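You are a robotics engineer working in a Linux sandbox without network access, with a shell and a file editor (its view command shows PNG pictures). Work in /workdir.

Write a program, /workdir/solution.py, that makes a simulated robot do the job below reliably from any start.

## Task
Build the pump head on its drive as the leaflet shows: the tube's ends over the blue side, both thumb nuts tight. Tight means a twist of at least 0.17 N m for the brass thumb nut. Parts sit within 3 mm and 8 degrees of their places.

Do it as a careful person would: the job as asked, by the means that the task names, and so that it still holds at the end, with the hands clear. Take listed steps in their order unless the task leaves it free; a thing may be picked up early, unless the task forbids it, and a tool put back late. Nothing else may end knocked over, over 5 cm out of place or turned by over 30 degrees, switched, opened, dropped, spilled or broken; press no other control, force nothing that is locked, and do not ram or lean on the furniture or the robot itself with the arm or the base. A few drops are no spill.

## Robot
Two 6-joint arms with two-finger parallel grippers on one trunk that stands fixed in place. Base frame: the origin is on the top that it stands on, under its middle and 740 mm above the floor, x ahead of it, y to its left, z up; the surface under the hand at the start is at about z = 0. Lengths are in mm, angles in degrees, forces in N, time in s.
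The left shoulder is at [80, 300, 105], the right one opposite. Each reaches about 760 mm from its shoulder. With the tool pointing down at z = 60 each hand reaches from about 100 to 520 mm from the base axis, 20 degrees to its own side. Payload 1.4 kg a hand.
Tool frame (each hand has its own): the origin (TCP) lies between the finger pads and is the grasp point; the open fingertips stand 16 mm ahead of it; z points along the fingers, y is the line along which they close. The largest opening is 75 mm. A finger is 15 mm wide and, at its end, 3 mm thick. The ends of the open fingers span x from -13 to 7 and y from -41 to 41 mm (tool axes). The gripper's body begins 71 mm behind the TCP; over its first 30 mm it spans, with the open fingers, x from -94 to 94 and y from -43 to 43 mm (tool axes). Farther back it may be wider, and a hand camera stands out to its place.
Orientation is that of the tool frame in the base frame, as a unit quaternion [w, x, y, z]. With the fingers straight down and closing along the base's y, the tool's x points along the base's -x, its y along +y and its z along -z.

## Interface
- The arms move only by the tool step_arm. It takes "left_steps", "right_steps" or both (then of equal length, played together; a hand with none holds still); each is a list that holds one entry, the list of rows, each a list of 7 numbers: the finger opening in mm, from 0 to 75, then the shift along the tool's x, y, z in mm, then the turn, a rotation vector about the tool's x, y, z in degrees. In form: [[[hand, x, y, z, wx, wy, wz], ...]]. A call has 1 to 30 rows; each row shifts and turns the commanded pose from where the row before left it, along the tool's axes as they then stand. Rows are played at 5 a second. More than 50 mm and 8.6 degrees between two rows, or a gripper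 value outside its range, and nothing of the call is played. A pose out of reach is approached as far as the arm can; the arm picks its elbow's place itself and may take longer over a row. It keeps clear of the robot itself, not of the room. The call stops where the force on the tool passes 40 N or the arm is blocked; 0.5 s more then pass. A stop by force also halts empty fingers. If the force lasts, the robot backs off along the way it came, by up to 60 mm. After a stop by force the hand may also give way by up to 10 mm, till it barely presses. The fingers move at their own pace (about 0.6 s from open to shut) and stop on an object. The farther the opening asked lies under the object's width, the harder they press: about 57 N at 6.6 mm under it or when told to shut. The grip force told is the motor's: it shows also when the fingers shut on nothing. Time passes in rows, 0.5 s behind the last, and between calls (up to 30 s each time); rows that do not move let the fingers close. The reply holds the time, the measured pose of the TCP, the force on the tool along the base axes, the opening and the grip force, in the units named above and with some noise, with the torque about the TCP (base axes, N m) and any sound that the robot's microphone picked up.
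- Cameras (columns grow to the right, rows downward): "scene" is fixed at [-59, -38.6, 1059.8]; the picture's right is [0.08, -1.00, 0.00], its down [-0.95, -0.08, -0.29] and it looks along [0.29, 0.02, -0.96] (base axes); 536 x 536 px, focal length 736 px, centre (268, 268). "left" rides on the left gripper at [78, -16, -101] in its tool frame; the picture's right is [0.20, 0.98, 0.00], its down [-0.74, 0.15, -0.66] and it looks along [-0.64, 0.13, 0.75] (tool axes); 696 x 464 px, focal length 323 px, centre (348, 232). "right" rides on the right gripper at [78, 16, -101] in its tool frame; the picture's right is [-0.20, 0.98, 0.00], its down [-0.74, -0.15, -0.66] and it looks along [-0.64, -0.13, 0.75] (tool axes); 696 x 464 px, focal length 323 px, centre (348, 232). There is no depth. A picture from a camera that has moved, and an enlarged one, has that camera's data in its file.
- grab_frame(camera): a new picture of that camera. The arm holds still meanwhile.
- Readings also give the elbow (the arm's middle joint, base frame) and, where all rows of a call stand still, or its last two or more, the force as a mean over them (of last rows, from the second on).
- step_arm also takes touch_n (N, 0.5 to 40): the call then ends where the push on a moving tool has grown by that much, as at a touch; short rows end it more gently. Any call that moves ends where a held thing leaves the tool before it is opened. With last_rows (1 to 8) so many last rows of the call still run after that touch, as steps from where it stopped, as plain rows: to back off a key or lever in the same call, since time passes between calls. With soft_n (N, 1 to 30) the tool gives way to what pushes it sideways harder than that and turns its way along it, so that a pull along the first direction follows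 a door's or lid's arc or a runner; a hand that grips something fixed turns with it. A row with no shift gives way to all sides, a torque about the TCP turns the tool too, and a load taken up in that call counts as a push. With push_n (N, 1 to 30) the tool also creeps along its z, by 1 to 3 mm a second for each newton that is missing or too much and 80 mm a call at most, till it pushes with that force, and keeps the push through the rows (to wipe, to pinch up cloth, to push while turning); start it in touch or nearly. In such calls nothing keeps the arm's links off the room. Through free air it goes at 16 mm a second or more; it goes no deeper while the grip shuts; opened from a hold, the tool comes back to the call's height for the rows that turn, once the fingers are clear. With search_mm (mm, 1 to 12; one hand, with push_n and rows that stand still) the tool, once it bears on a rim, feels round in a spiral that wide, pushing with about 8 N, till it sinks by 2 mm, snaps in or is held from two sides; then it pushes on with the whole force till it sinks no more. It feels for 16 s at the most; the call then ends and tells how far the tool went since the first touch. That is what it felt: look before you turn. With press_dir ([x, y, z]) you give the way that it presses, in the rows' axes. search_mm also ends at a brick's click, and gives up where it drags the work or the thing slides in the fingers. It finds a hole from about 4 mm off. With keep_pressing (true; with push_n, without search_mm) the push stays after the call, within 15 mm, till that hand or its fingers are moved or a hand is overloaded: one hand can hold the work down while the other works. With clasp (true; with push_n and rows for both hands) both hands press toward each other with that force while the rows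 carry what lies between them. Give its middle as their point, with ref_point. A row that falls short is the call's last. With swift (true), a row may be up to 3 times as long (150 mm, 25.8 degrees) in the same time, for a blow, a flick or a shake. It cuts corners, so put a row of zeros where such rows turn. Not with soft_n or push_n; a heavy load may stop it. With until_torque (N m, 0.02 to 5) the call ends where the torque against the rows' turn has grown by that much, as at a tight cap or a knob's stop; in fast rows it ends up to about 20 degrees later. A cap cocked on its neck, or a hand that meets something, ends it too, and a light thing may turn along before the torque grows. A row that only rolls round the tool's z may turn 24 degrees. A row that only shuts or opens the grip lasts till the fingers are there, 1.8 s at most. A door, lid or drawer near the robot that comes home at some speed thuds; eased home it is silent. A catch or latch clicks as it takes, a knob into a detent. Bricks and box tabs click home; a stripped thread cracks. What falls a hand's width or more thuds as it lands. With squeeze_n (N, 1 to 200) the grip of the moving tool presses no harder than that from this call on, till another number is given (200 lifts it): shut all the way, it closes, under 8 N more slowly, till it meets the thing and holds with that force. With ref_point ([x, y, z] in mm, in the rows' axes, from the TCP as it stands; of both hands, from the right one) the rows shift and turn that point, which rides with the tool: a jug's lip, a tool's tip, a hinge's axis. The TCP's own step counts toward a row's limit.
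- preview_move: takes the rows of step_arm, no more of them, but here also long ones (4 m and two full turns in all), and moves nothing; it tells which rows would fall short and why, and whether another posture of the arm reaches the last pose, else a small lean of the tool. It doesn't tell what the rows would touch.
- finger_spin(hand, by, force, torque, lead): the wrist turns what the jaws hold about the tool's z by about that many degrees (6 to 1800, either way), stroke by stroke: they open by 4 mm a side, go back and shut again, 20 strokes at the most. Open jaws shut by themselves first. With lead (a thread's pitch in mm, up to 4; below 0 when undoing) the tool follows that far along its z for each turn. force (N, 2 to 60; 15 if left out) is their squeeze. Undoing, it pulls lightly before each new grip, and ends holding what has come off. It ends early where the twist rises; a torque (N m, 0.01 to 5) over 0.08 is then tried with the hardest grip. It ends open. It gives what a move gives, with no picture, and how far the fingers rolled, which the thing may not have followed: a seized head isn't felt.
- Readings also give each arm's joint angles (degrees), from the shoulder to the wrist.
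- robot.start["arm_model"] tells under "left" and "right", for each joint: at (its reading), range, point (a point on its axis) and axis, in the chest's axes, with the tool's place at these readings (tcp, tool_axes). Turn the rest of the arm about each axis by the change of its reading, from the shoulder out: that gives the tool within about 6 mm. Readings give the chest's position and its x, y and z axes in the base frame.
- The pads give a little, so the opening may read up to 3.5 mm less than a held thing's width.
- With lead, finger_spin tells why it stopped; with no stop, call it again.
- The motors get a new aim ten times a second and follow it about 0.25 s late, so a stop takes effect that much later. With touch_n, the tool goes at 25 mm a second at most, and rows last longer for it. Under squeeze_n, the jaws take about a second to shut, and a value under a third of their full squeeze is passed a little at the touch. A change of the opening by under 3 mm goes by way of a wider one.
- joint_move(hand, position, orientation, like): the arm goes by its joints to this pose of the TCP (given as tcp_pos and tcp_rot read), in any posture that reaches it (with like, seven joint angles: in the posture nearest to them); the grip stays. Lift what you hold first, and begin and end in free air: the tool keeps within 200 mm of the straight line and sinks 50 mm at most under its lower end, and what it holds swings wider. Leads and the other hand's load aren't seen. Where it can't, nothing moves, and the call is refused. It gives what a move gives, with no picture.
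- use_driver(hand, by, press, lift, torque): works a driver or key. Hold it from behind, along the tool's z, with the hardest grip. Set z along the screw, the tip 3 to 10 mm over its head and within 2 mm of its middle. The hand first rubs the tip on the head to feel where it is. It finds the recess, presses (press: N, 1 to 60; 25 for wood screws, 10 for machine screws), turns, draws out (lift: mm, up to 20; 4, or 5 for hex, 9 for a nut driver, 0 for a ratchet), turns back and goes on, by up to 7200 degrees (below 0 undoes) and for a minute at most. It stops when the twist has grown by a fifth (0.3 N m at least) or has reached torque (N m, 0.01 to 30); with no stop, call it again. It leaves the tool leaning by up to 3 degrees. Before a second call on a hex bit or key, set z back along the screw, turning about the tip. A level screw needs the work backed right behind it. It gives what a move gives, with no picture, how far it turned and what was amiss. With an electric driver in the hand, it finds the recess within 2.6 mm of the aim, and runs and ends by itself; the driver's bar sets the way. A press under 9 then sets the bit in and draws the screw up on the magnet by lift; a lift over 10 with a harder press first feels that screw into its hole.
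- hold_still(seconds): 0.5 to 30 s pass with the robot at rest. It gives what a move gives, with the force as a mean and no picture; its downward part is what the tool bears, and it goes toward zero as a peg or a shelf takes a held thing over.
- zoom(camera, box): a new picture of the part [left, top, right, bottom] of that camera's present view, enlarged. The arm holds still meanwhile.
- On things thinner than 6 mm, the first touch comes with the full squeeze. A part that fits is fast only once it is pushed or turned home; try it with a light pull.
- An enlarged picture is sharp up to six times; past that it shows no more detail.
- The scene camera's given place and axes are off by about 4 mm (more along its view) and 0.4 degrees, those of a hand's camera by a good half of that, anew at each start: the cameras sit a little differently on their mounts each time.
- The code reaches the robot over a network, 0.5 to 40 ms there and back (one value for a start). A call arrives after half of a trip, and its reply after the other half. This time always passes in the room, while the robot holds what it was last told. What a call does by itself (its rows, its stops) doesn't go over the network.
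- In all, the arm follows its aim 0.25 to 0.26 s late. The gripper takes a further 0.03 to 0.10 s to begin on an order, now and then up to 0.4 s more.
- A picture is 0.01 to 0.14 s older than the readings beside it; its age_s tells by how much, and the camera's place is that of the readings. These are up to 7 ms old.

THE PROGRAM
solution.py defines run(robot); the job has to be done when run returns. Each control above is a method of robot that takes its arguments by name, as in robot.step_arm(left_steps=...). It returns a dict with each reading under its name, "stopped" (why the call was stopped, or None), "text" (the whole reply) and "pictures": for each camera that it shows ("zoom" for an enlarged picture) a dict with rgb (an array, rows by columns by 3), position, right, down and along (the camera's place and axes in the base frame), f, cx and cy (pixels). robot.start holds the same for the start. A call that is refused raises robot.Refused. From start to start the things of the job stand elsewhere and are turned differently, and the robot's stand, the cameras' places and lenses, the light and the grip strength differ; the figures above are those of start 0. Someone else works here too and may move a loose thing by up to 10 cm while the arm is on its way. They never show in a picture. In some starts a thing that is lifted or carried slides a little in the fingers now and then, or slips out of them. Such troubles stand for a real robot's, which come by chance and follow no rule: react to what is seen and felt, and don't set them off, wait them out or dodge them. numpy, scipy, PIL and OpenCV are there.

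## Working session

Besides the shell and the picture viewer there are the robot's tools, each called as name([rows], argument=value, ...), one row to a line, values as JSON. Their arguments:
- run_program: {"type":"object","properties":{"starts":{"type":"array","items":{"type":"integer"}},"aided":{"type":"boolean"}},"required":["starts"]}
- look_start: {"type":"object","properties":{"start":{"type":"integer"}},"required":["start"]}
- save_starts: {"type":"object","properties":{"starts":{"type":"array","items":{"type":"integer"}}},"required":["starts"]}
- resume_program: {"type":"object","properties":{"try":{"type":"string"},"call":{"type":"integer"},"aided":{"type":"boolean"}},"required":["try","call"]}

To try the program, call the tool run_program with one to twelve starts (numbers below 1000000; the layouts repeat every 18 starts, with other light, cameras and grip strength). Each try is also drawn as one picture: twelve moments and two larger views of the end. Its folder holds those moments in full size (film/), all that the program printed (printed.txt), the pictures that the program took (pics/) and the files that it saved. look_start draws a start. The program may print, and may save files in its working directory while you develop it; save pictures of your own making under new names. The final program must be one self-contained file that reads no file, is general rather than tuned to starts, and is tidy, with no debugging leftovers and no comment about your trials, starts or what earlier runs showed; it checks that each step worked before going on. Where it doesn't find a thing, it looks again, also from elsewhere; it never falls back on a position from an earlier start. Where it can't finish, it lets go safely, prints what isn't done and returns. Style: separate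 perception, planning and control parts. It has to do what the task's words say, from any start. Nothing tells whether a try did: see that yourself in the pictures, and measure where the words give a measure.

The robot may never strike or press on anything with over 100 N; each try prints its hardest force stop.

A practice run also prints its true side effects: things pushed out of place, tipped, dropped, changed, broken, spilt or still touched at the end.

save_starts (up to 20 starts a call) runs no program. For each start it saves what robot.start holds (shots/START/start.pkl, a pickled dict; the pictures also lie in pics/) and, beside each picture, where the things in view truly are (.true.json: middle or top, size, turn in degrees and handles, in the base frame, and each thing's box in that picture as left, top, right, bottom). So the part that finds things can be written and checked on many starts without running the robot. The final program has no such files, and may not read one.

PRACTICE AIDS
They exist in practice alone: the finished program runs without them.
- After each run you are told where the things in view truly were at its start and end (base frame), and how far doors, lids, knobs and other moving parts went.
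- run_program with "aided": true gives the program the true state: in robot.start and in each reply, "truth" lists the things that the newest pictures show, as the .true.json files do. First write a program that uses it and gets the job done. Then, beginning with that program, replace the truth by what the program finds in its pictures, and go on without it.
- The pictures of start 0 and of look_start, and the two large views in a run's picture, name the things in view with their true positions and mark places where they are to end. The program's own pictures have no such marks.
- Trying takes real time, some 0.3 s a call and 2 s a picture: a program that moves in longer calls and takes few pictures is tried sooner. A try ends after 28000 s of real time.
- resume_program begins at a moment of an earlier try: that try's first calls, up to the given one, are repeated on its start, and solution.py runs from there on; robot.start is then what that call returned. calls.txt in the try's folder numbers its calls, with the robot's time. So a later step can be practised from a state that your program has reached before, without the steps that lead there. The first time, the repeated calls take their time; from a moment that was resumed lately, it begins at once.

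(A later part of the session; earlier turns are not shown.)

```bash
cd /workdir; cat src/g_space.py; cat tmp/sim.py; cat exp/drop.py
```

```text
# ---------------------------------------------------------------- planning: free space and paths

MAST = Solid([cylinder(52, 0, 40), cylinder(46, 40, 95),
              np.vstack([around(24, 80), around(30, 650, (-170, 0))])])
MAST_ROD = ((0, 0, 80), (-170, 0, 650), 28)
ARM_BASES = Solid([piece for y in (-300, 300)
                   for piece in (cylinder(50, 0, 165, (65, y)), block((25, 95), (y - 100, y + 100), (0, 20)))])

# The robot keeps its hands off itself by rough shapes: balls (x, y, z, radius) in tool axes, and round-ended rods.
HAND_BALLS = [(x, side * y, z, radius) for side in (1, -1)
              for x, y, z, radius in ((-1, 36, -1, 18), (-2, 52, -61, 22), (-35, 27, -66, 47), (-77, 44, -74, 32))]
BODY_RODS = [((0, 0, 0), (0, 0, 26), 50), ((9, 0, 80), (-267, 0, 650), 18),
             ((60, 231, 46), (60, 369, 46), 38), ((60, -231, 46), (60, -369, 46), 38)]


def rod_gaps(points, start, end, radius):
    along, out = np.subtract(end, start), points - start
    share = np.clip((out * along).sum(-1, keepdims=True) / (along * along).sum(-1, keepdims=True), 0, 1)
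    return np.linalg.norm(out - share * along, axis=-1) - radius


def body_gap(kinematics, joints):
    """How far the hand is from where the robot would hold it back, and the forearm from the mast, for a stack of postures."""
    tool, points, _ = kinematics.chain(joints, NO_BIAS)
    balls = np.array(HAND_BALLS + [(83, -19 * kinematics.side, -121, 24)])
    centres = balls[:, :3] @ tool[..., :3, :3].swapaxes(-1, -2) + tool[..., None, :3, 3]
    rods = BODY_RODS + [(points[..., 1:2, :], points[..., 2:3, :], 40)]
    gaps = [(rod_gaps(centres, *rod) - balls[:, 3]).min(-1) for rod in rods]
    forearm = np.linspace(points[..., 2, :], points[..., 3, :], 6, axis=-2)
    return np.nan_to_num(np.min(gaps + [rod_gaps(forearm, *MAST_ROD).min(-1) - 50], 0), nan=-90.0)


@functools.lru_cache(maxsize=None)
def hand_cloud(opening, side):
    """Points on the hand in tool axes, closer together toward the fingertips."""
    fingers = [finger_pieces(s, opening) for s in (1, -1)]
    return np.vstack([Solid([f[0] for f in fingers]).cloud(4.0), Solid([f[1] for f in fingers]).cloud(8.0),
                      Solid(hand_solid(opening).pieces[2:4] + hand_solid(opening).pieces[6:]
                            + [block((66, 94), (-16 * side - 14, -16 * side + 14), (-118, -86))]).cloud(16.0)])


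def arm_solid(kinematics, joints):
    tool, points, _ = kinematics.chain(joints)
    around_joint = block((-45, 45), (-45, 45), (-45, 45))
    links = [np.vstack([a + around_joint, b + around_joint]) for a, b in zip(points[1:4], points[2:5])]
    return Solid(links + [apply(tool, block((-98, 94), (-64, 64), (-170, -50))), apply(tool, block((-52, 7), (-58, 58), (-50, 16)))])


@functools.lru_cache(maxsize=None)
def fence(low, high):
    """Walls that keep the hands between two values of y."""
    return Solid([block((-600, 1200), ys, (0, 900)) for ys in ((low - 500, low), (high, high + 500))])


def eased(kinematics, tool, margin=3.0, radius=0.0, pivot=(0, 0, 16)):
    """A tool pose leaned out or in just enough to come within reach, and raised by what a load of that radius dips."""
    pivot = apply(tool, pivot)
    axis = np.cross(unit([*(pivot[:2] - kinematics.base), 0]), UP)
    for lean in sorted(range(69, -30, -1), key=abs):
        leaned = shifted(turned(tool, axis * lean, pivot), UP * radius * math.sin(math.radians(abs(lean))))
        if kinematics.margin(kinematics.inverse(leaned)) >= margin:
            return leaned
    return tool


class Space:
    """What one arm must keep clear of: the table, the robot, and the solids given with their poses."""

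    def __init__(self, kinematics, obstacles):
        self.kinematics = kinematics
        self.obstacles = [(solid, inv(frame)) for solid, frame in obstacles] + [(MAST, np.eye(4)), (ARM_BASES, np.eye(4))]

    def wrist_cloud(self, frames):
        """The wrist motor, which stands out from the hand in the plane of the arm."""
        wrist = frames[:, :3, :3] @ self.kinematics.wrist + frames[:, :3, 3]
        across = unit(np.cross(UP, wrist - [*self.kinematics.base, 0]))
        out = unit(np.cross(frames[:, :3, 2], across))
        axes = np.stack([out, across, np.cross(out, across)], 1)
        return wrist[:, None] + block((30, 65, 100), (-32, 0, 32), (-32, 32)) @ axes

    def points(self, frames, opening, load=None):
        frames = np.reshape(frames, (-1, 4, 4))
        cloud = hand_cloud(round(opening), self.kinematics.side)
        cloud = cloud if load is None else np.vstack([cloud, load])
        points = cloud @ frames[:, :3, :3].transpose(0, 2, 1) + frames[:, None, :3, 3]
        return np.concatenate([points, self.wrist_cloud(frames)], 1)

    def clearance(self, frames, opening, load=None):
        """For each tool pose, the least distance of the hand (and the load's points) from anything."""
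        points = self.points(frames, opening, load)
        gaps = [solid.distance(apply(back, points)).min(-1) for solid, back in self.obstacles]
        return np.min(gaps + [points[..., 2].min(1)], 0)

    def crowding(self, frame, opening, rise, floor):
        """A cost for coming down onto a tool pose, which grows with everything that the hand passes closely."""
        points = self.points([shifted(frame, UP * z) for z in (0, rise / 2, rise)], opening).reshape(-1, 3)
        gaps = np.concatenate([solid.gaps(apply(back, points), 14.0) for solid, back in self.obstacles]
                              + [[min(points[:, 2].min() - floor, 14.0)]])
        return ((14 - gaps) ** 3 / 1000).sum() + 10 * np.maximum(0.5 - gaps, 0).max()

    def hidden(self, points, eye):
        """The share of the points that the obstacles hide from the eye."""
        return screened(points, eye, [(solid, inv(back), -1.0) for solid, back in self.obstacles]).mean()

    def room(self, points, reach):
        """How far each point is from the nearest obstacle."""
        return np.min([solid.distance(apply(back, points), reach) for solid, back in self.obstacles], 0)

    def tightness(self, stops, opening, load, wanted=25.0):
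        """The share by which a way along postures lacks the room wanted; less is wanted near ends that are tight."""
        path = self.joined(stops)
        frames = self.kinematics.forward(path)
        gaps = np.minimum(self.clearance(frames, opening, load), body_gap(self.kinematics, path) + 15)
        run = np.concatenate([[0], np.cumsum(np.linalg.norm(np.diff(frames[:, :3, 3], axis=0), axis=1))])
        needed = np.minimum(wanted, np.minimum(gaps[0] + 0.3 * run, gaps[-1] + 0.3 * (run[-1] - run)) - 3)
        return ((needed - gaps) / (np.maximum(needed, 0) + 10)).max()

    def route(self, start, goal, opening, load=None):
        """A way between two postures as (tightness, stops): straight, over cruising postures, or else bent by trial."""
        def cruise(joints, lift):
            return np.array([joints[0], lift, 82 - lift * 0.75, 80, 90, joints[5]])

        def raised(joints, by):
            return joints + [0, -by * 0.3, -by * 0.7, by * 0.4, 0, 0]

        def rated(between):
            stops = [start, *np.clip(np.reshape(between, (-1, 6)), *(self.kinematics.limits + [3, -3]).T), goal]
            return self.tightness(stops, opening, load), stops

        options = [[]] + [[raised(start, by), raised(goal, by)] for by in (10, 20)]
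        for lift in (0, -25):
            a, b = cruise(start, lift), cruise(goal, lift)
            options += [[a], [b], [a, b], [raised(start, 12), a, b, raised(goal, 12)]]
        ways, dice = [], np.random.default_rng(0)
        for between in options:
            ways.append(rated(between))
            if ways[-1][0] <= 0:
                return ways[-1]
        best = min(ways, key=first)
        for count in range(240):
            if best[0] < 0.1 + count / 800:
                break
            between = best[1][1:-1] if count % 2 else []
            if not len(between):
                shares = np.sort(dice.choice([0, 0.3, 0.7, 1], (2, 6)), 0)
                between = [raised(start + (goal - start) * share, dice.uniform(0, 20)) for share in shares]
            best = min(best, rated(between + dice.normal(size=np.shape(between)) * dice.uniform(0, 10)), key=first)
        return best

    @staticmethod
    def joined(stops, step=3.0):
        legs = [np.linspace(a, b, int(np.abs(b - a).max() / step) + 2)[1:] for a, b in zip(stops, stops[1:])]
        return np.vstack([stops[0], *legs])
# kinematic simulator with stub perception. usage: sim.py [-v] [-f faultrate] seeds...   (seed<18: true layout)
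__name__='x'
exec(open('/workdir/tmp/t2.py').read())
import traceback,collections
W=None
def footprint(t): return cv2.convexHull(np.float32(t.corners[:,:2]))
def layout(seed):
    R=np.random.default_rng(seed);U=R.uniform
    if seed<18: T=truth(seed);c=[t for t in T if t.model is LEAFLET][0].frame[1,3]
    else:
        c=U(-160,195)
        T=[Thing(LEAFLET,pose([U(555,628),c,0],yaw=U(-95,-85))),Thing(BOARDS[0],pose([U(285,350),c+U(215,250),0],yaw=U(-99,-86))),Thing(BOARDS[1],pose([U(270,348),c-U(235,310),0],yaw=U(-104,-80)))]
        T.append(Thing(DISC,T[1].frame@pose([48,33,14],yaw=U(0,120))))
    box={DRIVE:(170,440,-75,60),TRACK:(-5,365,-470,-100),COVER:(90,476,-420,-50),ROTOR:(150,475,30,330),NUT:(95,475,-430,70),ROLLER:(45,500,-120,290)}
    for m,(x0,x1,y0,y1) in box.items():
        while sum(t.model is m for t in T)<CLUES[m].count:
            t=Thing(m,pose([U(x0,x1),c+U(y0,y1),0],yaw=U(0,360)))
            if m is ROLLER and U()<0.03: t.frame=t.frame@pose([-8,0,9.5],rot([0,90,0]))
            p=apply(t.frame,m.cloud)
            if abs(t.middle[1])>535 or min(np.hypot(t.middle[0]-65,abs(t.middle[1])-300),999)<88 or np.hypot(t.middle[0]-65,abs(t.middle[1])-300)>490: continue
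            if min(s.distance(p).min() for s in (MAST,ARM_BASES))<12: continue
            if any(b.model in BOARDS and b.model.solid.distance(apply(inv(b.frame),p)).min()<1 for b in T):
                if m is DRIVE: continue
                t.frame=shifted(t.frame,UP*6.2);p=p+UP*6.2
                if not any(b.model in BOARDS and b.distance(t.middle*[1,1,0]+UP*3)<0 for b in T): continue
            if any(o.model.solid.distance(apply(inv(o.frame),p)).min()<(0.1 if o.model in BOARDS else 15) for o in T): continue
            if any(o.model in (TRACK,) and np.linalg.norm((o.middle-t.middle)[:2])<60 for o in T): continue
            T.append(t)
    if seed==14:
        t=[t for t in T if t.model is ROLLER and t.middle[0]>400][0];t.frame=pose(t.middle*[1,1,0],yaw=170)@pose([-8,0,9.5],rot([0,90,0]))
    return T
class SimArm:
    def __init__(s,w,hand):
        m=w.start['arm_model'][hand],np.array(w.start['chest position']);s.k,s.t=Kinematics(*m),Kinematics(*m)
        s.t.bias=np.r_[w.R.normal(size=6)*[0.6,0.6,0.6,1.5,1.5,1.5],0,0,0];s.q=np.delete(w.start[hand+'_joint angles'],2);s.cmd=s.k.forward(s.q)
        s.width=75.0;s.held=None;s.hand=hand
    @property
    def tool(s): return s.t.forward(s.q)
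class World:
    class Refused(Exception): pass
    def __init__(s,seed,faults):
        s.R=np.random.default_rng(seed+999);s.faults=faults
        s.start=pickle.load(open(f'/workdir/shots/{seed%18}/start.pkl','rb'));s.T=layout(seed);s.arms={h:SimArm(s,h) for h in HANDS}
        s.time=0;s.notes=[];s.hits={};s.calls=0;s.log=[];s.moved=False
        for h,a in s.arms.items():
            x,y,z,w=Rotation.from_matrix(a.cmd[:3,:3]).as_quat();s.start[h+'_tcp_pos']=a.cmd[:3,3].tolist();s.start[h+'_tcp_rot']=[w,x,y,z]
    def note(s,*a): s.notes.append(' '.join(map(str,a)));s.log.append(f'{s.time:.0f} ## '+s.notes[-1])
    def reply(s,stopped=None):
        r=dict(stopped=stopped,time=s.time,text='');s.calls+=1;s.time+=0.5
        if s.time>5000: raise TimeoutError('cap')
        for h,a in s.arms.items():
            f=a.k.forward(a.q);x,y,z,w=Rotation.from_matrix(f[:3,:3]).as_quat()
            r.update({h+'_tcp_pos':f[:3,3],h+'_tcp_rot':[w,x,y,z],h+'_joint angles':np.insert(a.q,2,0),h+'_grip_width':a.width})
            if stopped and a is s.last: a.cmd=f
        return r
    def where(s):
        return '/'.join(f.name for f in traceback.extract_stack() if f.name in ('pick','travel','release','leave','enter','sink','twist','tighten','get_clear','meet_drive','search','park','lift','jump'))
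    def collide(s,a):
        tool=a.tool;p=apply(tool,hand_cloud(round(a.width),a.k.side));load=None if a.held is None else apply(a.held.frame,a.held.model.cloud)
        def hit(what,d):
            k=(what,s.where())
            if what=='table' and 'leave' in k[1] or what in ('hand-cover','hand-track') and d<6 and k[1] in ('','twist','enter','tighten','tighten/twist'): return
            if k[1] in ('sink','release','release/lift') or what=='hand-cover' and d<3 and ('twist' in k[1] or 'tighten' in k[1]): return
            if d>s.hits.get(k,0): s.hits[k]=d;s.log.append(f'{s.time:.0f} ## hit {what} {d:.0f}')
        if p[:,2].min()<-2: hit('table',-p[:,2].min())
        o=s.arms[HANDS[a.hand=='left']]
        for name,solid,frame,t in [(t.model.name,t.model.solid,t.frame,t) for t in s.T if t is not a.held and np.linalg.norm(t.middle-tool[:3,3])<t.model.radius+260]+[('mast',MAST,np.eye(4),None),('base',ARM_BASES,np.eye(4),None)]:
            d=solid.distance(apply(inv(frame),p),5).min()
            if d<-1.5: hit('hand-'+name,-d)
            if load is not None and not (t is not None and (t.mounted or t.model is DRIVE) and any(w in s.where() for w in ('sink','twist','enter','release')) and 'travel' not in s.where()):
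                d=solid.distance(apply(inv(frame),load),5).min()
                if d<-3 and not (t is not None and t.model in BOARDS and 'travel' not in s.where()): hit(a.held.model.name+'-'+name,-d)
    def seats(s):
        d=[t for t in s.T if t.model is DRIVE][0];r=[t for t in s.T if t.model is ROTOR][0]
        out=[Seat(ROTOR,d,(0,0,DECK),8),Seat(TRACK,d,(0,0,DECK),46),Seat(COVER,d,(0,0,DECK+34),12)]+[Thread(d,x) for x in STUDS]
        return out+([Seat(ROLLER,r,(*p,8),23) for p in PINS]+[Seat(DISC,r,(0,0,24),7)] if r.mounted else [])
    def drop(s,t,fall=False):
        for seat in s.seats():
            p=inv(seat.frame())@t.frame
            if seat.model is t.model and np.hypot(*p[:2,3])<4 and p[2,3]<seat.entry and not fall:
                yaw=yaw_of(p);per=t.model.period
                if per>20 and abs(wrap(yaw,per))>5: continue
                z=0 if t.model is not NUT else getattr(t,'z',5)
                t.frame=seat.frame(yaw-wrap(yaw,per) if per>20 else yaw)@pose(UP*z);t.mounted=True
                if t.model is NUT: t.z=z
                return
        t.mounted=False;place=t.middle*[1,1,0];lying=t.model in (ROLLER,NUT) and (s.R.random()<0.4 if fall else 42<tilt_of(t.frame)<138)
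        over=t.model is NUT and not lying and (s.R.random()<0.6 if fall else tilt_of(t.frame)>90)
        drive=[d for d in s.T if d.model is DRIVE][0];ondrive=fall and t.model in (ROLLER,NUT,ROTOR,DISC) and (drive.distance(place+UP*20)<0 or s.R.random()<0.25)
        if ondrive and drive.distance(place+UP*20)>0: place=drive.middle*[1,1,0]
        for i in range(400):
            f=pose(place+(s.R.normal(size=3)*[1,1,0]*(i*0.6+15*fall)),yaw=yaw_of(t.frame) if tilt_of(t.frame)<45 else s.R.uniform(0,360))
            if lying: f=f@pose([-t.model.height/2,0,t.model.radius],rot([0,90,0]))
            if lying and not fall: f=laid(t.model,place+s.R.normal(size=3)*[1,1,0]*i*0.6,np.degrees(np.arctan2(t.frame[1,2],t.frame[0,2])))
            if over: f=f@pose(UP*15,rot([180,0,0]))
            for z in (DECK+.3,DECK+39.3)[:1+any(c.model is COVER and c.mounted for c in s.T)] if ondrive and i<300 else (0,6.2):
                if z>20 and (drive.distance(apply(f,UP*t.model.height/2)*[1,1,0]+UP*20)>-6 or z>70 and not any(c.model is COVER and c.distance(f[:3,3]*[1,1,0]+UP*(z-2.5))<0 for c in s.T)): continue
                p=apply(shifted(f,UP*z),t.model.cloud)
                if all(o is t or o.model.solid.distance(apply(inv(o.frame),p)).min()>0.1 for o in s.T) and min(x.distance(p).min() for x in (MAST,ARM_BASES))>0:
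                    t.frame=shifted(f,UP*z)
                    if i>3 and not fall: s.note('put',t.model.name,'on something')
                    return
    def step_arm(s,left_steps=None,right_steps=None,until_torque=None,squeeze_n=None):
        a=s.last=s.arms['left' if left_steps else 'right'];rows=(left_steps or right_steps)[0]
        for r in rows:
            if np.linalg.norm(r[1:4])>50 or np.linalg.norm(r[4:])>8.6 or not 0<=r[0]<=75: raise s.Refused(f'bad row {r}')
        for r in rows:
            s.time+=0.2;before=a.tool
            a.cmd=a.cmd@pose(r[1:4],rot(r[4:]));q=a.k.inverse(a.cmd);q[5]=a.q[5]+wrap(q[5]-a.q[5])
            if np.isnan(q).any() or (q<a.k.limits[:,0]-.5).any() or (q>a.k.limits[:,1]+.5).any(): s.note('short',s.where(),q.round())
            else:
                a.q=np.clip(a.q,q-Arm.FRICTION,q+Arm.FRICTION)
                if body_gap(a.k,q)<-6: s.hits['held back',s.where()]=max(-body_gap(a.k,q),s.hits.get(('held back',s.where()),0))
            t=a.held
            if t is not None:
                if t.model is NUT and until_torque:
                    if not t.mounted: s.drop(t)
                    t.z-=4*abs(rotvec(a.tool@inv(before))[2])/360;t.frame[2,3]=DECK+39+max(t.z,-0.8)
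                    if t.z<-0.8: t.tight=getattr(t,'tight',0) or squeeze_n or until_torque>0.2;return s.reply('torque')
                elif not (t.model is NUT and t.mounted): t.frame=a.tool@a.hold
                if r[0]>a.width: a.held=None;s.drop(t)
                elif not t.mounted and 'travel' in s.where() and s.R.random()<s.faults/25:
                    a.held=None;s.drop(t,True);s.note('SLIP',t.model.name,t.middle.round(),'tilt %.0f'%tilt_of(t.frame),'drive gap %.0f'%[d for d in s.T if d.model is DRIVE][0].distance(t.middle,99));a.width=0;return s.reply('the held thing left the tool')
            if a.held is None:
                if r[0]==0 and a.width>0:
                    a.width=0
                    for t in s.T:
                        if t.model in PARTS and t.model.solid.distance(apply(inv(t.frame)@a.tool,[[0,0,13],[0,0,8],[0,0,15]])).min()<(1 if t.model is not ROTOR else 3):
                            a.held,a.width=t,GRIPS[t.model].width-1;t.mounted=t.mounted and t.model is NUT
                            if t.model is not TRACK and not t.mounted:
                                c=apply(inv(a.tool),t.middle);t.frame=shifted(t.frame,-a.tool[:3,1]*c[1])
                            a.hold=inv(a.tool)@t.frame
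                    if a.held is None: s.note('empty grasp')
                elif r[0]>0: a.width=r[0]
            s.collide(a)
        if s.faults and not s.moved and s.R.random()<s.faults/60 and 'travel' in s.where():
            loose=[t for t in s.T if t.model in PARTS and not t.mounted and t is not a.held]
            if loose:
                t=loose[s.R.integers(len(loose))];s.moved=True;d=s.R.uniform(0,7);t.frame=shifted(t.frame,np.array([np.cos(d),np.sin(d),0])*s.R.uniform(40,100));n=len(s.notes);s.drop(t);del s.notes[n:];s.note('MOVED',t.model.name,t.middle.round())
        return s.reply()
    def joint_move(s,hand,position,orientation,like):
        a=s.arms[hand];q=np.delete(like,2)
        for a.q in np.linspace(a.q,q,8): s.collide(a)
        a.cmd=a.k.forward(q);s.time+=2;return s.reply()
    def true_cam(s,cam): return cam.lens.frame if cam.name=='scene' else s.arms[cam.name].tool@cam.mount
    def seen(s,view,t):
        eye=view.true[:3,3];tv=copy.copy(view);tv.frame=view.true;p=apply(t.frame,t.model.cloud[::2])
        if t.model is COVER: p=np.vstack([p,apply(t.frame,KNOB.pieces[0])])
        scr=[(o.screen[0],o.frame,-1.0) for o in s.T if o is not t and o.model not in BOARDS and not (t.model is DRIVE and o.mounted)]+[(MAST,np.eye(4),0),(ARM_BASES,np.eye(4),0)]
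        scr+=[(hand_solid(round(a.width)),a.tool,-1.0) if h==view.name else (arm_solid(a.t,a.q),np.eye(4),-15) for h,a in s.arms.items()]
        ok=tv.contains(tv.project(p),2)&((p-eye)@view.true[:3,2]>10)&~screened(p,eye,scr)
        return view.frame@inv(view.true)@t.frame,ok.mean()
def _view(cam,*a):
    v=cam.lens_at(cam.frame);v.true=W.true_cam(cam);v.name=cam.name;W.time+=0.3;return v
Camera.whole=Camera.enlarged=Camera.mosaic=_view
def _cal(s): s.mount_score=0.9;return True
HandCamera.calibrate=_cal
def stubfit(view,model,guesses,reach):
    m=DRIVE if model is DRIVE_WITH_TRACK else model;best=Fit(guesses[0],0.3,1)
    for t in W.T:
        if t.model is not m: continue
        f,share=W.seen(view,t)
        if m is NUT and f[:3,2]@guesses[0][:3,2]<-0.7: f=f@NUT_TURNED_OVER
        mid=apply(f,UP*m.height/2)
        def off(g): return np.linalg.norm(np.cross(apply(g,UP*m.height/2)-mid,unit(mid-view.eye)))
        g=min(guesses,key=off)
        if off(g)<90 and (share<0.3 or off(g)>reach*1.15+1 and reach>20): W.log.append(f'   {m.name} off {off(g):.0f} reach {reach} share {share:.2f}')
        if off(g)>reach*1.15+1 or share<(0.12 if reach<12 or m is DRIVE and reach<20 else 0.3) or abs(tilt_of(g)-tilt_of(f))>35: continue
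        if m.period<360: f=min((f@pose(yaw=y) for y in np.arange(0,360,m.period or 2)),key=lambda x:np.abs(x-g)[:3,:3].sum())
        if m is ROLLER and f[:3,2]@g[:3,2]<0: f=f@pose(UP*16,rot([180,0,0]))
        if m is ROLLER and tilt_of(f)>45: f=min((f@pose(yaw=y) for y in np.arange(0,360,2)),key=lambda x:x[2,0])
        if m.period>130 and min(np.linalg.norm(rotvec(inv(g)@f)) for g in guesses)>15: continue
        best=max(best,Fit(nudged(f,W.R.normal(size=6)*0.12,UP*0),0.9-off(g)/1000,share))
    return best
def refine(view,model,frame,spread,reach,screens=()): return stubfit(view,model,[frame],reach+2)
def match(view,model,guesses,reach,spread,screens=(),*a,**k): return stubfit(view,model,guesses,reach)
hunt=match
def examine(view,model,poses,reach,screens,askew=False): return stubfit(view,model,poses,reach)
def boss_placed(view,frame,screens):
    t=min((t for t in W.T if t.model is NUT),key=lambda t:np.linalg.norm(W.seen(view,t)[0][:3,3]-frame[:3,3]))
    return frame if W.seen(view,t)[0][:3,2]@frame[:3,2]>0 else frame@NUT_TURNED_OVER
def find_fallen(view,model,built,screens):
    W.time+=20
    return [Thing(model,f) for t in W.T if t.model is model and t.on_drive and not t.mounted for f,share in [W.seen(view,t)] if share>0.5][:1]
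class TableMap:
    def __init__(s,*a): pass
    def clutter(s): return np.zeros((0,3))
def scan(view,known,screens,shunned=()):
    out=[];W.time+=20
    for t in W.T:
        f,share=W.seen(view,t)
        if t.model is not LEAFLET and (share<0.65 or not in_sight(view,apply(f,UP*10))) or W.R.random()<0.15*(t.model is not LEAFLET) or t.middle[2]>50 and t.model in PARTS: continue
        if t.model is LEAFLET: f=t.frame
        else:
            c=view.on_level(view.project(apply(f,UP*t.model.height/2)),t.middle[2]);f=shifted(t.frame,c-t.middle+W.R.normal(size=3)*[3,3,1])
        n=Thing(t.model,f@NUT_TURNED_OVER if t.model is NUT and tilt_of(f)>135 else f)
        if (any(k.model is LEAFLET for k in known) if t.model is LEAFLET else not missing(t.model,known+out)) or any(n.may_be(o,view) for o in [*known,*out,*shunned]): continue
        out.append(n)
    if W.R.random()<W.faults/2:
        m=(NUT,ROLLER)[W.R.integers(2)];n=Thing(m,pose([W.R.uniform(100,520),W.R.uniform(-500,500),0]))
        if missing(m,known+out) and in_sight(view,n.middle) and all(t.distance(n.middle)>20 for t in W.T): out.append(n);W.note('FALSE',m.name,n.middle.round())
    return out,[]
def logged(cls,name,fmt):
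    f=getattr(cls,name)
    def g(s,*a,**k):
        W.log.append(f'{W.time:.0f} {s.arm.hand[0] if hasattr(s,"arm") else ""} {name} {fmt(s,*a)}')
        return f(s,*a,**k)
    setattr(cls,name,g)
logged(Worker,'pick',lambda s,p,seat:f'{p.model.name} {desc(p.frame)} -> {type(seat).__name__} {seat.frame()[:3,3].round()}')
logged(Worker,'travel',lambda s,q,*a:f'{s.arm.joints.round()} -> {q.round()} {s.arm.kinematics.forward(q)[:3,3].round()}')
for n in ('enter','tighten','put_down','get_clear','meet_drive'): logged(Worker,n,lambda *a:'')
logged(Job,'search',lambda s,c,n:[m.name for m in c])
_post=Arm.posture
def _posture(s,tool):
    q=s.kinematics.inverse(tool)
    if s.kinematics.margin(q)<-2: W.log.append(f'   posture {q.round()} bias {s.kinematics.bias.round(1)} in '+'/'.join(f'{f.name}:{f.lineno}' for f in traceback.extract_stack()[-5:-1]))
    return _post(s,tool)
Arm.posture=_posture
def _sinit(s,msg):
    Exception.__init__(s,msg)
    if 'left the tool' not in msg and W.where()!='get_clear': W.note('!',msg,'@'+W.where())
Setback.__init__=_sinit
def one(a):
    global W,print
    seed,faults,verbose=a;W=World(seed,faults);t0=time.time();said=[];_p=print;print=said.append
    W.log.append(' '.join(f'{t.model.name}{t.middle.round()}' for t in W.T))
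    try: Job(W).run()
    except Exception: said.append(traceback.format_exc()[-700:])
    print=_p
    ok=all(t.mounted and (t.model is not NUT or getattr(t,'tight',0)) for t in W.T if t.model in PARTS) and not said
    c=collections.Counter(W.notes)
    open(f'/workdir/tmp/simlog/{seed}.txt','w').write('\n'.join(W.log)+'\n')
    return ('\n'.join(W.log)+'\n' if verbose else '')+f"{seed} {'ok' if ok else 'FAILED'} {W.time:.0f}s cpu {time.time()-t0:.0f} "+' | '.join(said)+' '+'; '.join(f'{k}'+(f' x{n}' if n>1 else '') for k,n in list(c.items())[:12])+' '+' '.join(f'[{k[0]} {k[1]} {d:.0f}]' for k,d in W.hits.items())
args=sys.argv[1:];verbose='-v' in args;faults=float(args[args.index('-f')+1]) if '-f' in args else 0
seeds=[int(a) for i,a in enumerate(args) if a.isdigit() and args[i-1:i]!=['-f']]
if seeds:
    import multiprocessing as mp,__main__;__main__.one=one;one.__module__='__main__';cv2.setNumThreads(1)
    with mp.get_context('fork').Pool(2) as p:
        for r in p.imap_unordered(one,[(s,faults,verbose) for s in seeds]): print(r,flush=True)
# dev experiment: the program itself lets parts fall, to practise the recovery
import glob,json
def layout_of(robot):
    c=[t['centre'] for t in robot.start['truth'] if 'drive' in t['name']][0]
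    def d(n):
        ts=[t for f in glob.glob(f'/workdir/shots/{n}/pics/*scene*.true.json') for t in (lambda j:j if isinstance(j,list) else j['things'])(json.load(open(f))) if 'drive' in t['name']]
        return np.linalg.norm(np.array(ts[0]['centre'])-c)
    return min(range(18),key=d)
DROPS=[];DICE=[None]
_enter=Worker.enter
def let_fall(w,seat,share):
    arm,R=w.arm,DICE[0]
    turn,cost=w.planner(w.held).turn_for(seat,inv(w.hold))
    tool=shifted(seat.frame(seat.turns[turn]),UP*(STUD_TOP-seat.frame()[2,3]))@inv(w.hold)
    for i in range(20):
        if share<1:
            t=shifted(arm.tool,(tool[:3,3]-arm.tool[:3,3])*R.uniform(0,share));t[2,3]=R.uniform(90,150)
            t=turned(t,t[:3,1]*R.uniform(-35,35),t[:3,3])
            if w.bench.drive.distance(t[:3,3]*[1,1,0]+UP*20)<25: continue
        else: t=shifted(tool,np.r_[R.uniform(-18,18,2),20])
        if arm.kinematics.margin(arm.kinematics.inverse(t))>1: break
    w.hover(t,(0,15),15)
    what=w.held.model.name
    arm.grip(75.0);arm.grip(0.0)
    r=arm.robot.grab_frame(camera=arm.hand)
    shout('DROPPED',what,'from',(arm.tool@w.hold)[:3,3].round(),[(t['centre'],t['tilt']) for t in r.get('truth',[]) if MODELS.get(t['name']) is w.held.model])
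    w.target=None
    raise Setback('dev drop')
def entering(w,seat):
    if DROPS: let_fall(w,seat,DROPS.pop())
    return _enter(w,seat)
Worker.enter=entering
for n in ('see_fallen',): trace(Worker,n)
for n in ('search_drive',): trace(Job,n)
def nut_test(J,seat):
    w=J.fetch(seat)
    w.arm.robot.zoom(camera=w.arm.hand,box=[230,180,470,420]);shout('HOLDS nut',desc(w.held.frame))
    if DROPS: let_fall(w,seat,DROPS.pop())
    w.put_down(J.spots(w.held,[w]))
def run(robot):
    import traceback
    try:
        n=layout_of(robot);DICE[0]=np.random.default_rng(n)
        step,nuts={0:(0,3),1:(1,2),2:(3,2),3:(4,1),4:(5,1),5:(6,1)}[n%6]
        shout('layout',n,'step',step,'nuts',nuts)
        J=Job(Spy(robot));J.insist(J.survey);CAP[0]=950;J.LOOKS=8;J.ATTEMPTS=5
        other=max(J.bench.all(NUT),key=lambda t:t.frame[0,3]) if len(J.bench.all(NUT))>1 else None
        if other: other.mounted=True
        DROPS[:]=[0.5]*nuts
        if nuts==3: DROPS[1]=1
        try: J.insist(nut_test,J,Thread(J.bench.drive,STUDS[0]))
        except Setback as e: shout('NUT TEST FAILED',e);J.recover()
        if other: other.mounted=False
        for i,(name,action,seat) in enumerate(J.steps()):
            DROPS[:]=[1]*(i==step)
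            J.insist(action,seat)
            if i==step: shout('STEP DONE',name);break
        J.finish()
    except Exception: shout(traceback.format_exc()[-600:])
    dump()
```

```bash
cd /workdir; cat src/f_camera.py | sed -n 1,88p; cat exp/trace.py; cat tmp/fits.py | head -60
```

```text
# ---------------------------------------------------------------- perception: cameras

class Camera:
    """Takes whole or enlarged pictures, with the table's grey balanced to the same grey in each."""

    DOUBT, TILES = 0.5, 3

    def __init__(self, robot, name):
        self.robot, self.name = robot, name
        self.lens = View(robot.start["pictures"][name], doubt=self.DOUBT)
        self.balance = 128.0 / table_colour(self.lens)

    @property
    def frame(self):
        return self.lens.frame

    def lens_at(self, frame):
        """A view that tells where points would show with the camera at that pose."""
        view = copy.copy(self.lens)
        view.frame = frame
        return view

    def whole(self):
        return View(self.robot.grab_frame(camera=self.name)["pictures"][self.name], self.balance, self.frame, self.DOUBT)

    def enlarged(self, middle, width):
        size = self.lens.size
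        half = np.clip(width, size[0] / 6, size[0]) * size / size[0] / 2
        middle = np.clip(middle, half, size - half)
        box = np.clip([*(middle - half), *(middle + half)], 0, [*size, *size]).tolist()
        return View(self.robot.zoom(camera=self.name, box=box)["pictures"]["zoom"], self.balance, self.frame, self.DOUBT)

    def mosaic(self):
        """The whole picture, put together from enlarged ones that are all made equally bright."""
        whole, times = self.whole(), self.TILES
        (w, h), centre = whole.size, whole.centre * times
        rgb = cv2.resize(whole.rgb, None, fx=times, fy=times)
        for corner in np.ndindex(times, times):
            tile = self.enlarged((np.array(corner) + 0.5) * whole.size / times, w / times + 2)
            scale, (x, y) = whole.f * times / tile.f, corner * whole.size
            warp = np.column_stack([np.eye(2) * scale, centre - 0.5 - (tile.centre - 0.5) * scale - [x, y]])
            sharp = cv2.warpAffine(tile.rgb, warp, (w, h), flags=cv2.INTER_CUBIC, borderMode=cv2.BORDER_REPLICATE)
            rgb[y:y + h, x:x + w] = sharp * np.median((rgb[y:y + h, x:x + w].sum(-1) + 1) / (np.abs(sharp.sum(-1)) + 1))
        return View(dict(rgb=rgb, f=whole.f * times, cx=centre[0], cy=centre[1]), frame=self.frame, doubt=self.DOUBT)

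    def close_up(self, points, border):
        """A picture enlarged to hold the points, with so many millimetres around them."""
        pixels = np.clip(self.lens_at(self.frame).project(points), 0, self.lens.size)
        extent = np.ptp(pixels, axis=0) + 2 * border * self.lens.f / np.linalg.norm(points.mean(0) - self.frame[:3, 3])
        return self.enlarged((pixels.min(0) + pixels.max(0)) / 2, (extent / self.lens.size).max() * self.lens.size[0])


class HandCamera(Camera):
    """A camera on a hand. Its mount is measured against the open fingertips."""

    DOUBT, TILES = 2.5, 2

    def __init__(self, robot, arm):
        super().__init__(robot, arm.hand)
        self.arm = arm
        self.mount = inv(arm.tool) @ self.lens.frame
        self.mount_score = 0.0

    @property
    def frame(self):
        return self.arm.tool @ self.mount

    def calibrate(self):
        tool = self.arm.tool
        view = self.close_up(apply(tool, block((-22, 7), (-44, 44), (-5, 16))), 12)
        fit = match(view, FINGERTIPS, variants(tool, view, depths=range(-9, 10, 3)), 9, [4, 4, 4, 0.2, 0.2, 0.2])
        if fit.score > max(self.mount_score, 0.6):
            self.mount, self.mount_score = inv(fit.frame) @ view.frame, fit.score
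        return self.mount_score > 0.85


def table_colour(view):
    """The commonest colour among the lighter parts of the table in a view."""
    pixels = view.project(table_grid((0, 480), (-450, 450), 6.0, 0.0))
    colours = view.sample(pixels[view.contains(pixels, 2)]) + 1
    shades = np.log(colours[colours.sum(1) > 0.55 * np.percentile(colours.sum(1), 80)])
    tints = shades - shades.mean(1, keepdims=True)
    weights = np.ones(len(tints))
    for width in (0.1, 0.05, 0.03, 0.03):
        weights = np.exp(-(((tints - np.average(tints, 0, weights)) / width) ** 2).sum(1) / 2) + 1e-12
    return np.exp(np.average(shades, 0, weights))
# tracing wrappers, development only
LOG=[];CALLS=[0];DEPTH=[0];T0=time.process_time();LINES=[];SIM=[0.0];CAP=[1600]
def say(*a): LINES.append(f"{CALLS[0]:4d} {SIM[0]:5.0f}s"+"  "*DEPTH[0]+" "+" ".join(map(str,a)))
def shout(*a): say(*a);print(CALLS[0],*a)
class Spy:
    def __init__(s,r): s.r=r;s.start=r.start;s.Refused=r.Refused
    def __getattr__(s,n):
        def f(**k):
            try: r=getattr(s.r,n)(**k)
            except s.Refused as e: shout('REFUSED',n,e);raise
            CALLS[0]+=1;SIM[0]=r.get('time',SIM[0])
            if SIM[0]>CAP[0]: raise TimeoutError('cap')
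            if r.get('stopped'): say('!! stopped',n,r['stopped'])
            if any(w in r.get('text','') for w in ('sound','heard','short')): say('>>',n,[l for l in r['text'].split('\n') if not l.startswith(('left_','right_','chest'))])
            for p in r.get('pictures',{}).values(): p['call']=CALLS[0]
            return r
        return f
_vi=View.__init__
def _init(s,picture,*a,**k): _vi(s,picture,*a,**k);s.call=picture.get('call',0);s.balance=a[0] if a else 1
View.__init__=_init
def _logfit(v,model,frame,screens,fit,kind):
    say(f"  {kind} {model.name} s{fit.score:.2f} v{fit.share:.1f} pic{v.call} moved",offset_between(frame,fit.frame,UP*model.height/2).round(1))
    LOG.append(dict(call=v.call,model=model.name,track=model is DRIVE_WITH_TRACK,cam=v.frame.copy(),balance=v.balance,guess=frame,frame=fit.frame,score=fit.score,screens=[(s.pieces,f,g) for s,f,g in screens]))
_refine,_match,_examine,_scan,_hunt=refine,match,examine,scan,hunt;INNER=[0]
def refine(view,model,frame,spread,reach,screens=(),*a,**k):
    fit=_refine(view,model,frame,spread,reach,screens,*a,**k)
    if not INNER[0]: _logfit(view,model,frame,screens,fit,'refine')
    return fit
def match(view,model,guess,reach,spread,screens=(),*a,**k):
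    INNER[0]+=1
    try: fit=_match(view,model,guess,reach,spread,screens,*a,**k)
    finally: INNER[0]-=1
    if not INNER[0]: _logfit(view,model,guess[len(guess)//2],screens,fit,'match')
    return fit
def hunt(view,model,guess,reach,spread,screens=(),*a,**k):
    INNER[0]+=1
    try: fit=_hunt(view,model,guess,reach,spread,screens,*a,**k)
    finally: INNER[0]-=1
    if not INNER[0]: _logfit(view,model,guess[len(guess)//2],screens,fit,'hunt')
    return fit
def examine(view,model,*a,**k):
    INNER[0]+=1
    try: fit=_examine(view,model,*a,**k)
    finally: INNER[0]-=1
    if fit.score>0.55: say(f"  examine {model.name} s{fit.score:.2f} v{fit.share:.1f}",desc(fit.frame))
    return fit
def scan(view,*a,**k):
    t=time.process_time();r=_scan(view,*a,**k)
    say('scan from',view.eye.round(),f'cpu {time.process_time()-t:.0f}',show(r))
    cv2.imwrite(f'scan{CALLS[0]}.jpg',np.clip(view.rgb[...,::-1],0,255).astype(np.uint8),[1,93])
    pickle.dump(dict(f=view.f,centre=view.centre,frame=view.frame,doubt=view.doubt,known=[(t.model.name,t.frame,t.mounted) for t in a[0]],screens=[(s.pieces,f,g) for s,f,g in a[1]]),open(f'scan{CALLS[0]}.pkl','wb'))
    return r
def show(x):
    if isinstance(x,Thing): return x.model.name+desc(x.frame)
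    if isinstance(x,np.ndarray) and x.shape==(4,4): return desc(x)
    if isinstance(x,(tuple,list)): return '('+' '.join(map(show,x))+')'
    if isinstance(x,dict): return '('+' '.join(map(show,x))+')'
    if isinstance(x,Spot): return 'spot'+desc(x.frame())
    if isinstance(x,Seat): return f'seat{np.round(x.offset)}'
    if isinstance(x,Model): return x.name
    if isinstance(x,Worker): return x.arm.hand
    if isinstance(x,float): return f'{x:.2f}'
    if isinstance(x,np.ndarray) and x.size>12: return f'array{x.shape}'
    return str(x) if isinstance(x,(int,str,np.ndarray,type(None),bool)) else type(x).__name__
def trace(cls,name,after=None,before=True):
    if not hasattr(cls,name): return
    f=getattr(cls,name)
    def g(s,*a,**k):
        who=s.arm.hand[0] if hasattr(s,'arm') else s.hand[0] if hasattr(s,'hand') else ''
        if before: say(who,name,show(a));DEPTH[0]+=1
        try: r=f(s,*a,**k)
        except Setback as e:
            if not getattr(e,'told',0): shout('SETBACK in',name,e);e.told=1
            raise
        finally: DEPTH[0]-=before
        if after: say(who,name,'->',after(s,r,*a))
        return r
    setattr(cls,name,g)
def _f(s): return f"F {s.reply[s.hand+'_wrist_force']} T {s.reply[s.hand+'_ft_torque']}"
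for n in ('pick','release','meet_drive','put_down','tighten','start_nut','get_clear','sink','enter','insert'): trace(Worker,n)
for n in ('search','recover','mount','fasten','survey','withdraw','locate_drive'): trace(Job,n)
trace(Job,'plan',lambda s,r,*a:show(r)+f' cpu {time.process_time()-T0:.0f}')
trace(Worker,'see_work',lambda s,r,*a:show(r)+f" lag {s.arm.aim-s.arm.joints} {_f(s.arm)}",False)
trace(Worker,'see_held',lambda s,r,*a:f"hold {s.hold[:3,3]} axis {s.hold[:3,2]*57.3} width {s.arm.width}",False)
trace(Worker,'see_placed',lambda s,r,*a:a[0].model.name+desc(inv(s.bench.drive.frame)@a[0].frame),False)
trace(Worker,'see_loose',lambda s,r,*a:show(a[0]),False)
trace(Worker,'see_drive',lambda s,r,*a:f"bias {s.arm.kinematics.bias}",False)
trace(Worker,'travel',lambda s,r,*a:f"q {s.arm.joints.round()} at {s.arm.tool[:3,3].round()}",False)
trace(Worker,'twist',lambda s,r,*a:f"{len(a[1])} rows {a[2:]} -> {r}",False)
trace(Arm,'settle',lambda s,r,*a:f"miss {s.tool[:3,3]-a[0][:3,3]} rot {rotvec(s.tool@inv(a[0]))}",False)
trace(Arm,'lower',lambda s,r,*a:f"{r:.1f}",False)
trace(Arm,'slide',lambda s,r,*a:f"miss {s.tool[:3,3]-a[0][:3,3]} {_f(s)}",False)
trace(Arm,'jump',lambda s,r,*a:f"{s.joints-a[0]}",False)
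_play=Arm.play
def _playing(s,rows,*a,**k):
    q=s.joints;r=_play(s,rows,*a,**k)
    if 'until_torque' in k: say(f"  turned {rotvec(s.tool@inv(s.kinematics.forward(q)))} width {s.width} {_f(s)}")
    return r
Arm.play=_playing
trace(Planner,'choose',lambda s,r,*a:f"{s.kinematics.side} {r[0]:.1f} "+('' if r[1] is None else f"lean {np.degrees(np.arcsin(r[1][2,0]))*-1:.0f}"),False)
def dump():
    pickle.dump(LOG,open('fits.pkl','wb'));shout('cpu',round(time.process_time()-T0),'sim',SIM[0]);open('trace.txt','w').write('\n'.join(LINES)+'\n')
STATES=[]
_insist=Job.insist
def _insisting(s,action,*a,**k):
    if a:
        STATES.append(dict(call=CALLS[0],things=[(t.model.name,t.frame,t.mounted) for t in s.bench.things],span=s.bench.span,
            workers=[dict(drive_bias=w.drive_bias,bias=w.arm.kinematics.bias,mount=w.camera.mount,score=w.camera.mount_score,aim=w.arm.aim,opening=w.arm.opening) for w in s.workers]))
        pickle.dump(dict(start=s.scene.robot.start,states=STATES),open('states.pkl','wb'))
    return _insist(s,action,*a,**k)
Job.insist=_insisting
# usage: fits.py run:call,call,... [run:call...] [scale]
exec(open('/workdir/tmp/dev.py').read())
ALL={m.name:m for m in (*BOARDS,*PARTS,DRIVE,LEAFLET,FINGERTIPS,NUT_FACES)}
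def path(run): return run if '/' in run else 'runs/'+run.replace('_','_start') if 'start' not in run else 'runs/'+run
def view_of(run,call,cam=None,balance=1):
    run=path(run)
    if '021_' in run: call-=sum(int(l.split()[0])<=call for l in open(run+'/trace.txt') if 'REFUSED' in l)
    cs=[int(l.split()[0]) for l in open(run+'/calls.txt') if l.split()[-1] in ('zoom','grab_frame')]
    fs=sorted((f for f in glob.glob(f'{run}/pics/*.png') if '/000_' not in f),key=lambda f:int(f.split('/')[-1].split('_')[0]))
    if len(fs)<len(cs):
        import os
        if os.path.exists(run+'/offset'): cs=[c-int(open(run+'/offset').read()) for c in cs[-len(fs):]]
    f=fs[cs.index(call)][:-4]
    return View(load(f),balance,cam)
def entries(run): return pickle.load(open(path(run)+'/fits.pkl','rb'))
def scr(e): return [(Solid(p),f,g) for p,f,g in e['screens']]
def model_of(e): return DRIVE_WITH_TRACK if e.get('track') else ALL[e['model']]
def entry(run,call,model=None):
    e=[e for e in entries(run) if e['call']==call and model in (None,e['model'])][-1]
    return e,view_of(run,call,e['cam'],e['balance'])
def scan_view(run,call):
    d=pickle.load(open(f'{path(run)}/scan{call}.pkl','rb'))
    v=View(dict(rgb=cv2.imread(f'{path(run)}/scan{call}.jpg')[...,::-1],f=d['f'],cx=d['centre'][0],cy=d['centre'][1]),frame=d['frame'],doubt=d['doubt'])
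    known=[Thing(ALL[n],f) for n,f,m in d['known']]
    for t,(n,f,m) in zip(known,d['known']): t.mounted=m
    return v,known,scr(d)
if __name__=='__main__' and len(sys.argv)>1 and ':' in sys.argv[1]:
    ims=[];scale=None
    for a in sys.argv[1:]:
        if ':' not in a: scale=float(a);continue
        run,calls=a.split(':');L=entries(run)
        for c in map(int,calls.split(',')):
            es={}
            for e in L:
                if e['call']==c:
                    k=e['model']+str(np.round(e['guess'][:2,3]/30))
                    if k not in es or e['score']>=es[k]['score']: es[k]=e
            if not es: v=view_of(run,c);im=draw(v,[])
            else:
                e=list(es.values())[0];v=view_of(run,c,e['cam'],e['balance'])
                im=None
                for e in es.values():
                    v.frame=e['cam'];im=draw(v,[(model_of(e),e['frame'],scr(e))],1,im)
            cv2.putText(im,f'{run} {c}',(5,20),0,.7,(255,255,0),2);ims.append(im)
    sheet(ims,2 if len(ims)<7 else 3,'tmp/a.png',scale)
```

```bash
cd /workdir; cat runs/035_start*/trace.txt | grep -E "^ *[0-9]+ +[0-9]+s +(refine|hunt|match) " | awk '{k=$4; s=substr($5,2); v=substr($6,2); if (s>0.5) c[k" "v]++} END {for (k in c) print k, c[k]}' | sort | awk '{printf "%s:%s=%s  ", $1,$2,$3} END {print ""}' | fold -w 200; grep -hE "hunt (nut|roller).* v0\.[01] " runs/036_start*/trace.txt | head -20
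```

```text
cover:0.2=1  cover:0.5=1  cover:0.6=12  cover:0.7=36  cover:0.8=28  cover:0.9=14  cover:1.0=5  disc:0.1=1  disc:0.4=2  disc:0.7=1  disc:0.8=2  disc:0.9=50  disc:1.0=38  drive:0.1=1  drive:0.2=2  drive
:0.3=11  drive:0.4=78  drive:0.5=125  drive:0.6=155  drive:0.7=190  drive:0.8=100  drive:0.9=52  drive:1.0=37  fingertips:1.0=56  housing:0.00=2  housing:0.13=2  housing:0.43=1  housing:0.49=1  housin
g:0.50=1  housing:0.59=1  housing:0.61=1  housing:0.62=2  housing:0.63=2  housing:0.64=1  housing:0.65=3  housing:0.66=1  housing:0.67=1  housing:0.68=1  housing:0.69=1  housing:0.70=1  housing:0.71=1
  housing:0.73=1  housing:0.74=1  housing:0.75=2  housing:0.77=2  housing:0.79=1  housing:0.80=2  housing:0.81=1  housing:0.82=1  housing:0.83=2  housing:0.89=1  housing:0.91=1  housing:0.93=1  housin
g:0.95=2  nut:0.3=1  nut:0.6=1  nut:0.7=293  nut:0.8=41  nut:0.9=7  nut:1.0=969  roller:0.3=1  roller:0.5=11  roller:0.6=1201  roller:0.7=289  roller:0.8=32  roller:0.9=33  roller:1.0=125  rotor:0.00=
2  rotor:0.1=11  rotor:0.14=1  rotor:0.17=1  rotor:0.2=2  rotor:0.3=6  rotor:0.33=1  rotor:0.36=1  rotor:0.38=1  rotor:0.4=27  rotor:0.5=19  rotor:0.52=1  rotor:0.6=19  rotor:0.60=1  rotor:0.61=1  rot
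or:0.63=1  rotor:0.64=1  rotor:0.67=2  rotor:0.69=1  rotor:0.7=17  rotor:0.70=1  rotor:0.71=1  rotor:0.72=1  rotor:0.73=1  rotor:0.75=1  rotor:0.76=1  rotor:0.77=3  rotor:0.79=1  rotor:0.8=11  rotor:0
.80=1  rotor:0.81=1  rotor:0.82=2  rotor:0.83=3  rotor:0.84=2  rotor:0.85=1  rotor:0.86=1  rotor:0.87=3  rotor:0.88=2  rotor:0.9=86  rotor:0.91=3  rotor:0.92=2  rotor:0.93=2  rotor:0.94=1  rotor:0.95=
1  rotor:1.0=36  track:0.5=1  track:0.6=7  track:0.7=38  track:0.8=41  track:0.9=24  track:1.0=6  
 161   266s     hunt nut s0.79 v0.0 pic161 moved [ 32.7 -11.2  -2.8  -0.6  10.   15.4]
 162   266s     hunt nut s0.41 v0.1 pic162 moved [ 3.5 -5.  -1.7  2.7  1.2 11.8]
 164   273s     hunt nut s0.85 v0.1 pic164 moved [ 15.5 -52.8  -5.4   0.9  -5.7  -4.6]
 187   314s     hunt nut s0.80 v0.1 pic187 moved [ 41.7 -12.5   7.2  -2.  -17.1 -13.5]
 600   867s       hunt roller s0.72 v0.0 pic600 moved [-10.7   0.6  11.2  -0.    0.   -0. ]
 600   867s       hunt roller s0.86 v0.1 pic600 moved [-0.2 -1.7  0.2  0.2  0.1  0. ]
 600   867s       hunt roller s0.77 v0.1 pic600 moved [ 0.7  0.8 -2.4 76.7  0.1  0.1]
 423   647s       hunt roller s0.74 v0.1 pic423 moved [11.5 -3.8  4.7 -0.   0.7  0. ]
 423   647s       hunt roller s0.77 v0.0 pic423 moved [-12.2  10.5 -15.1   3.2  -6.3   8. ]
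 424   647s       hunt roller s0.71 v0.0 pic424 moved [-4.   0.3  4.4 -4.1 -2.5  2.6]
```

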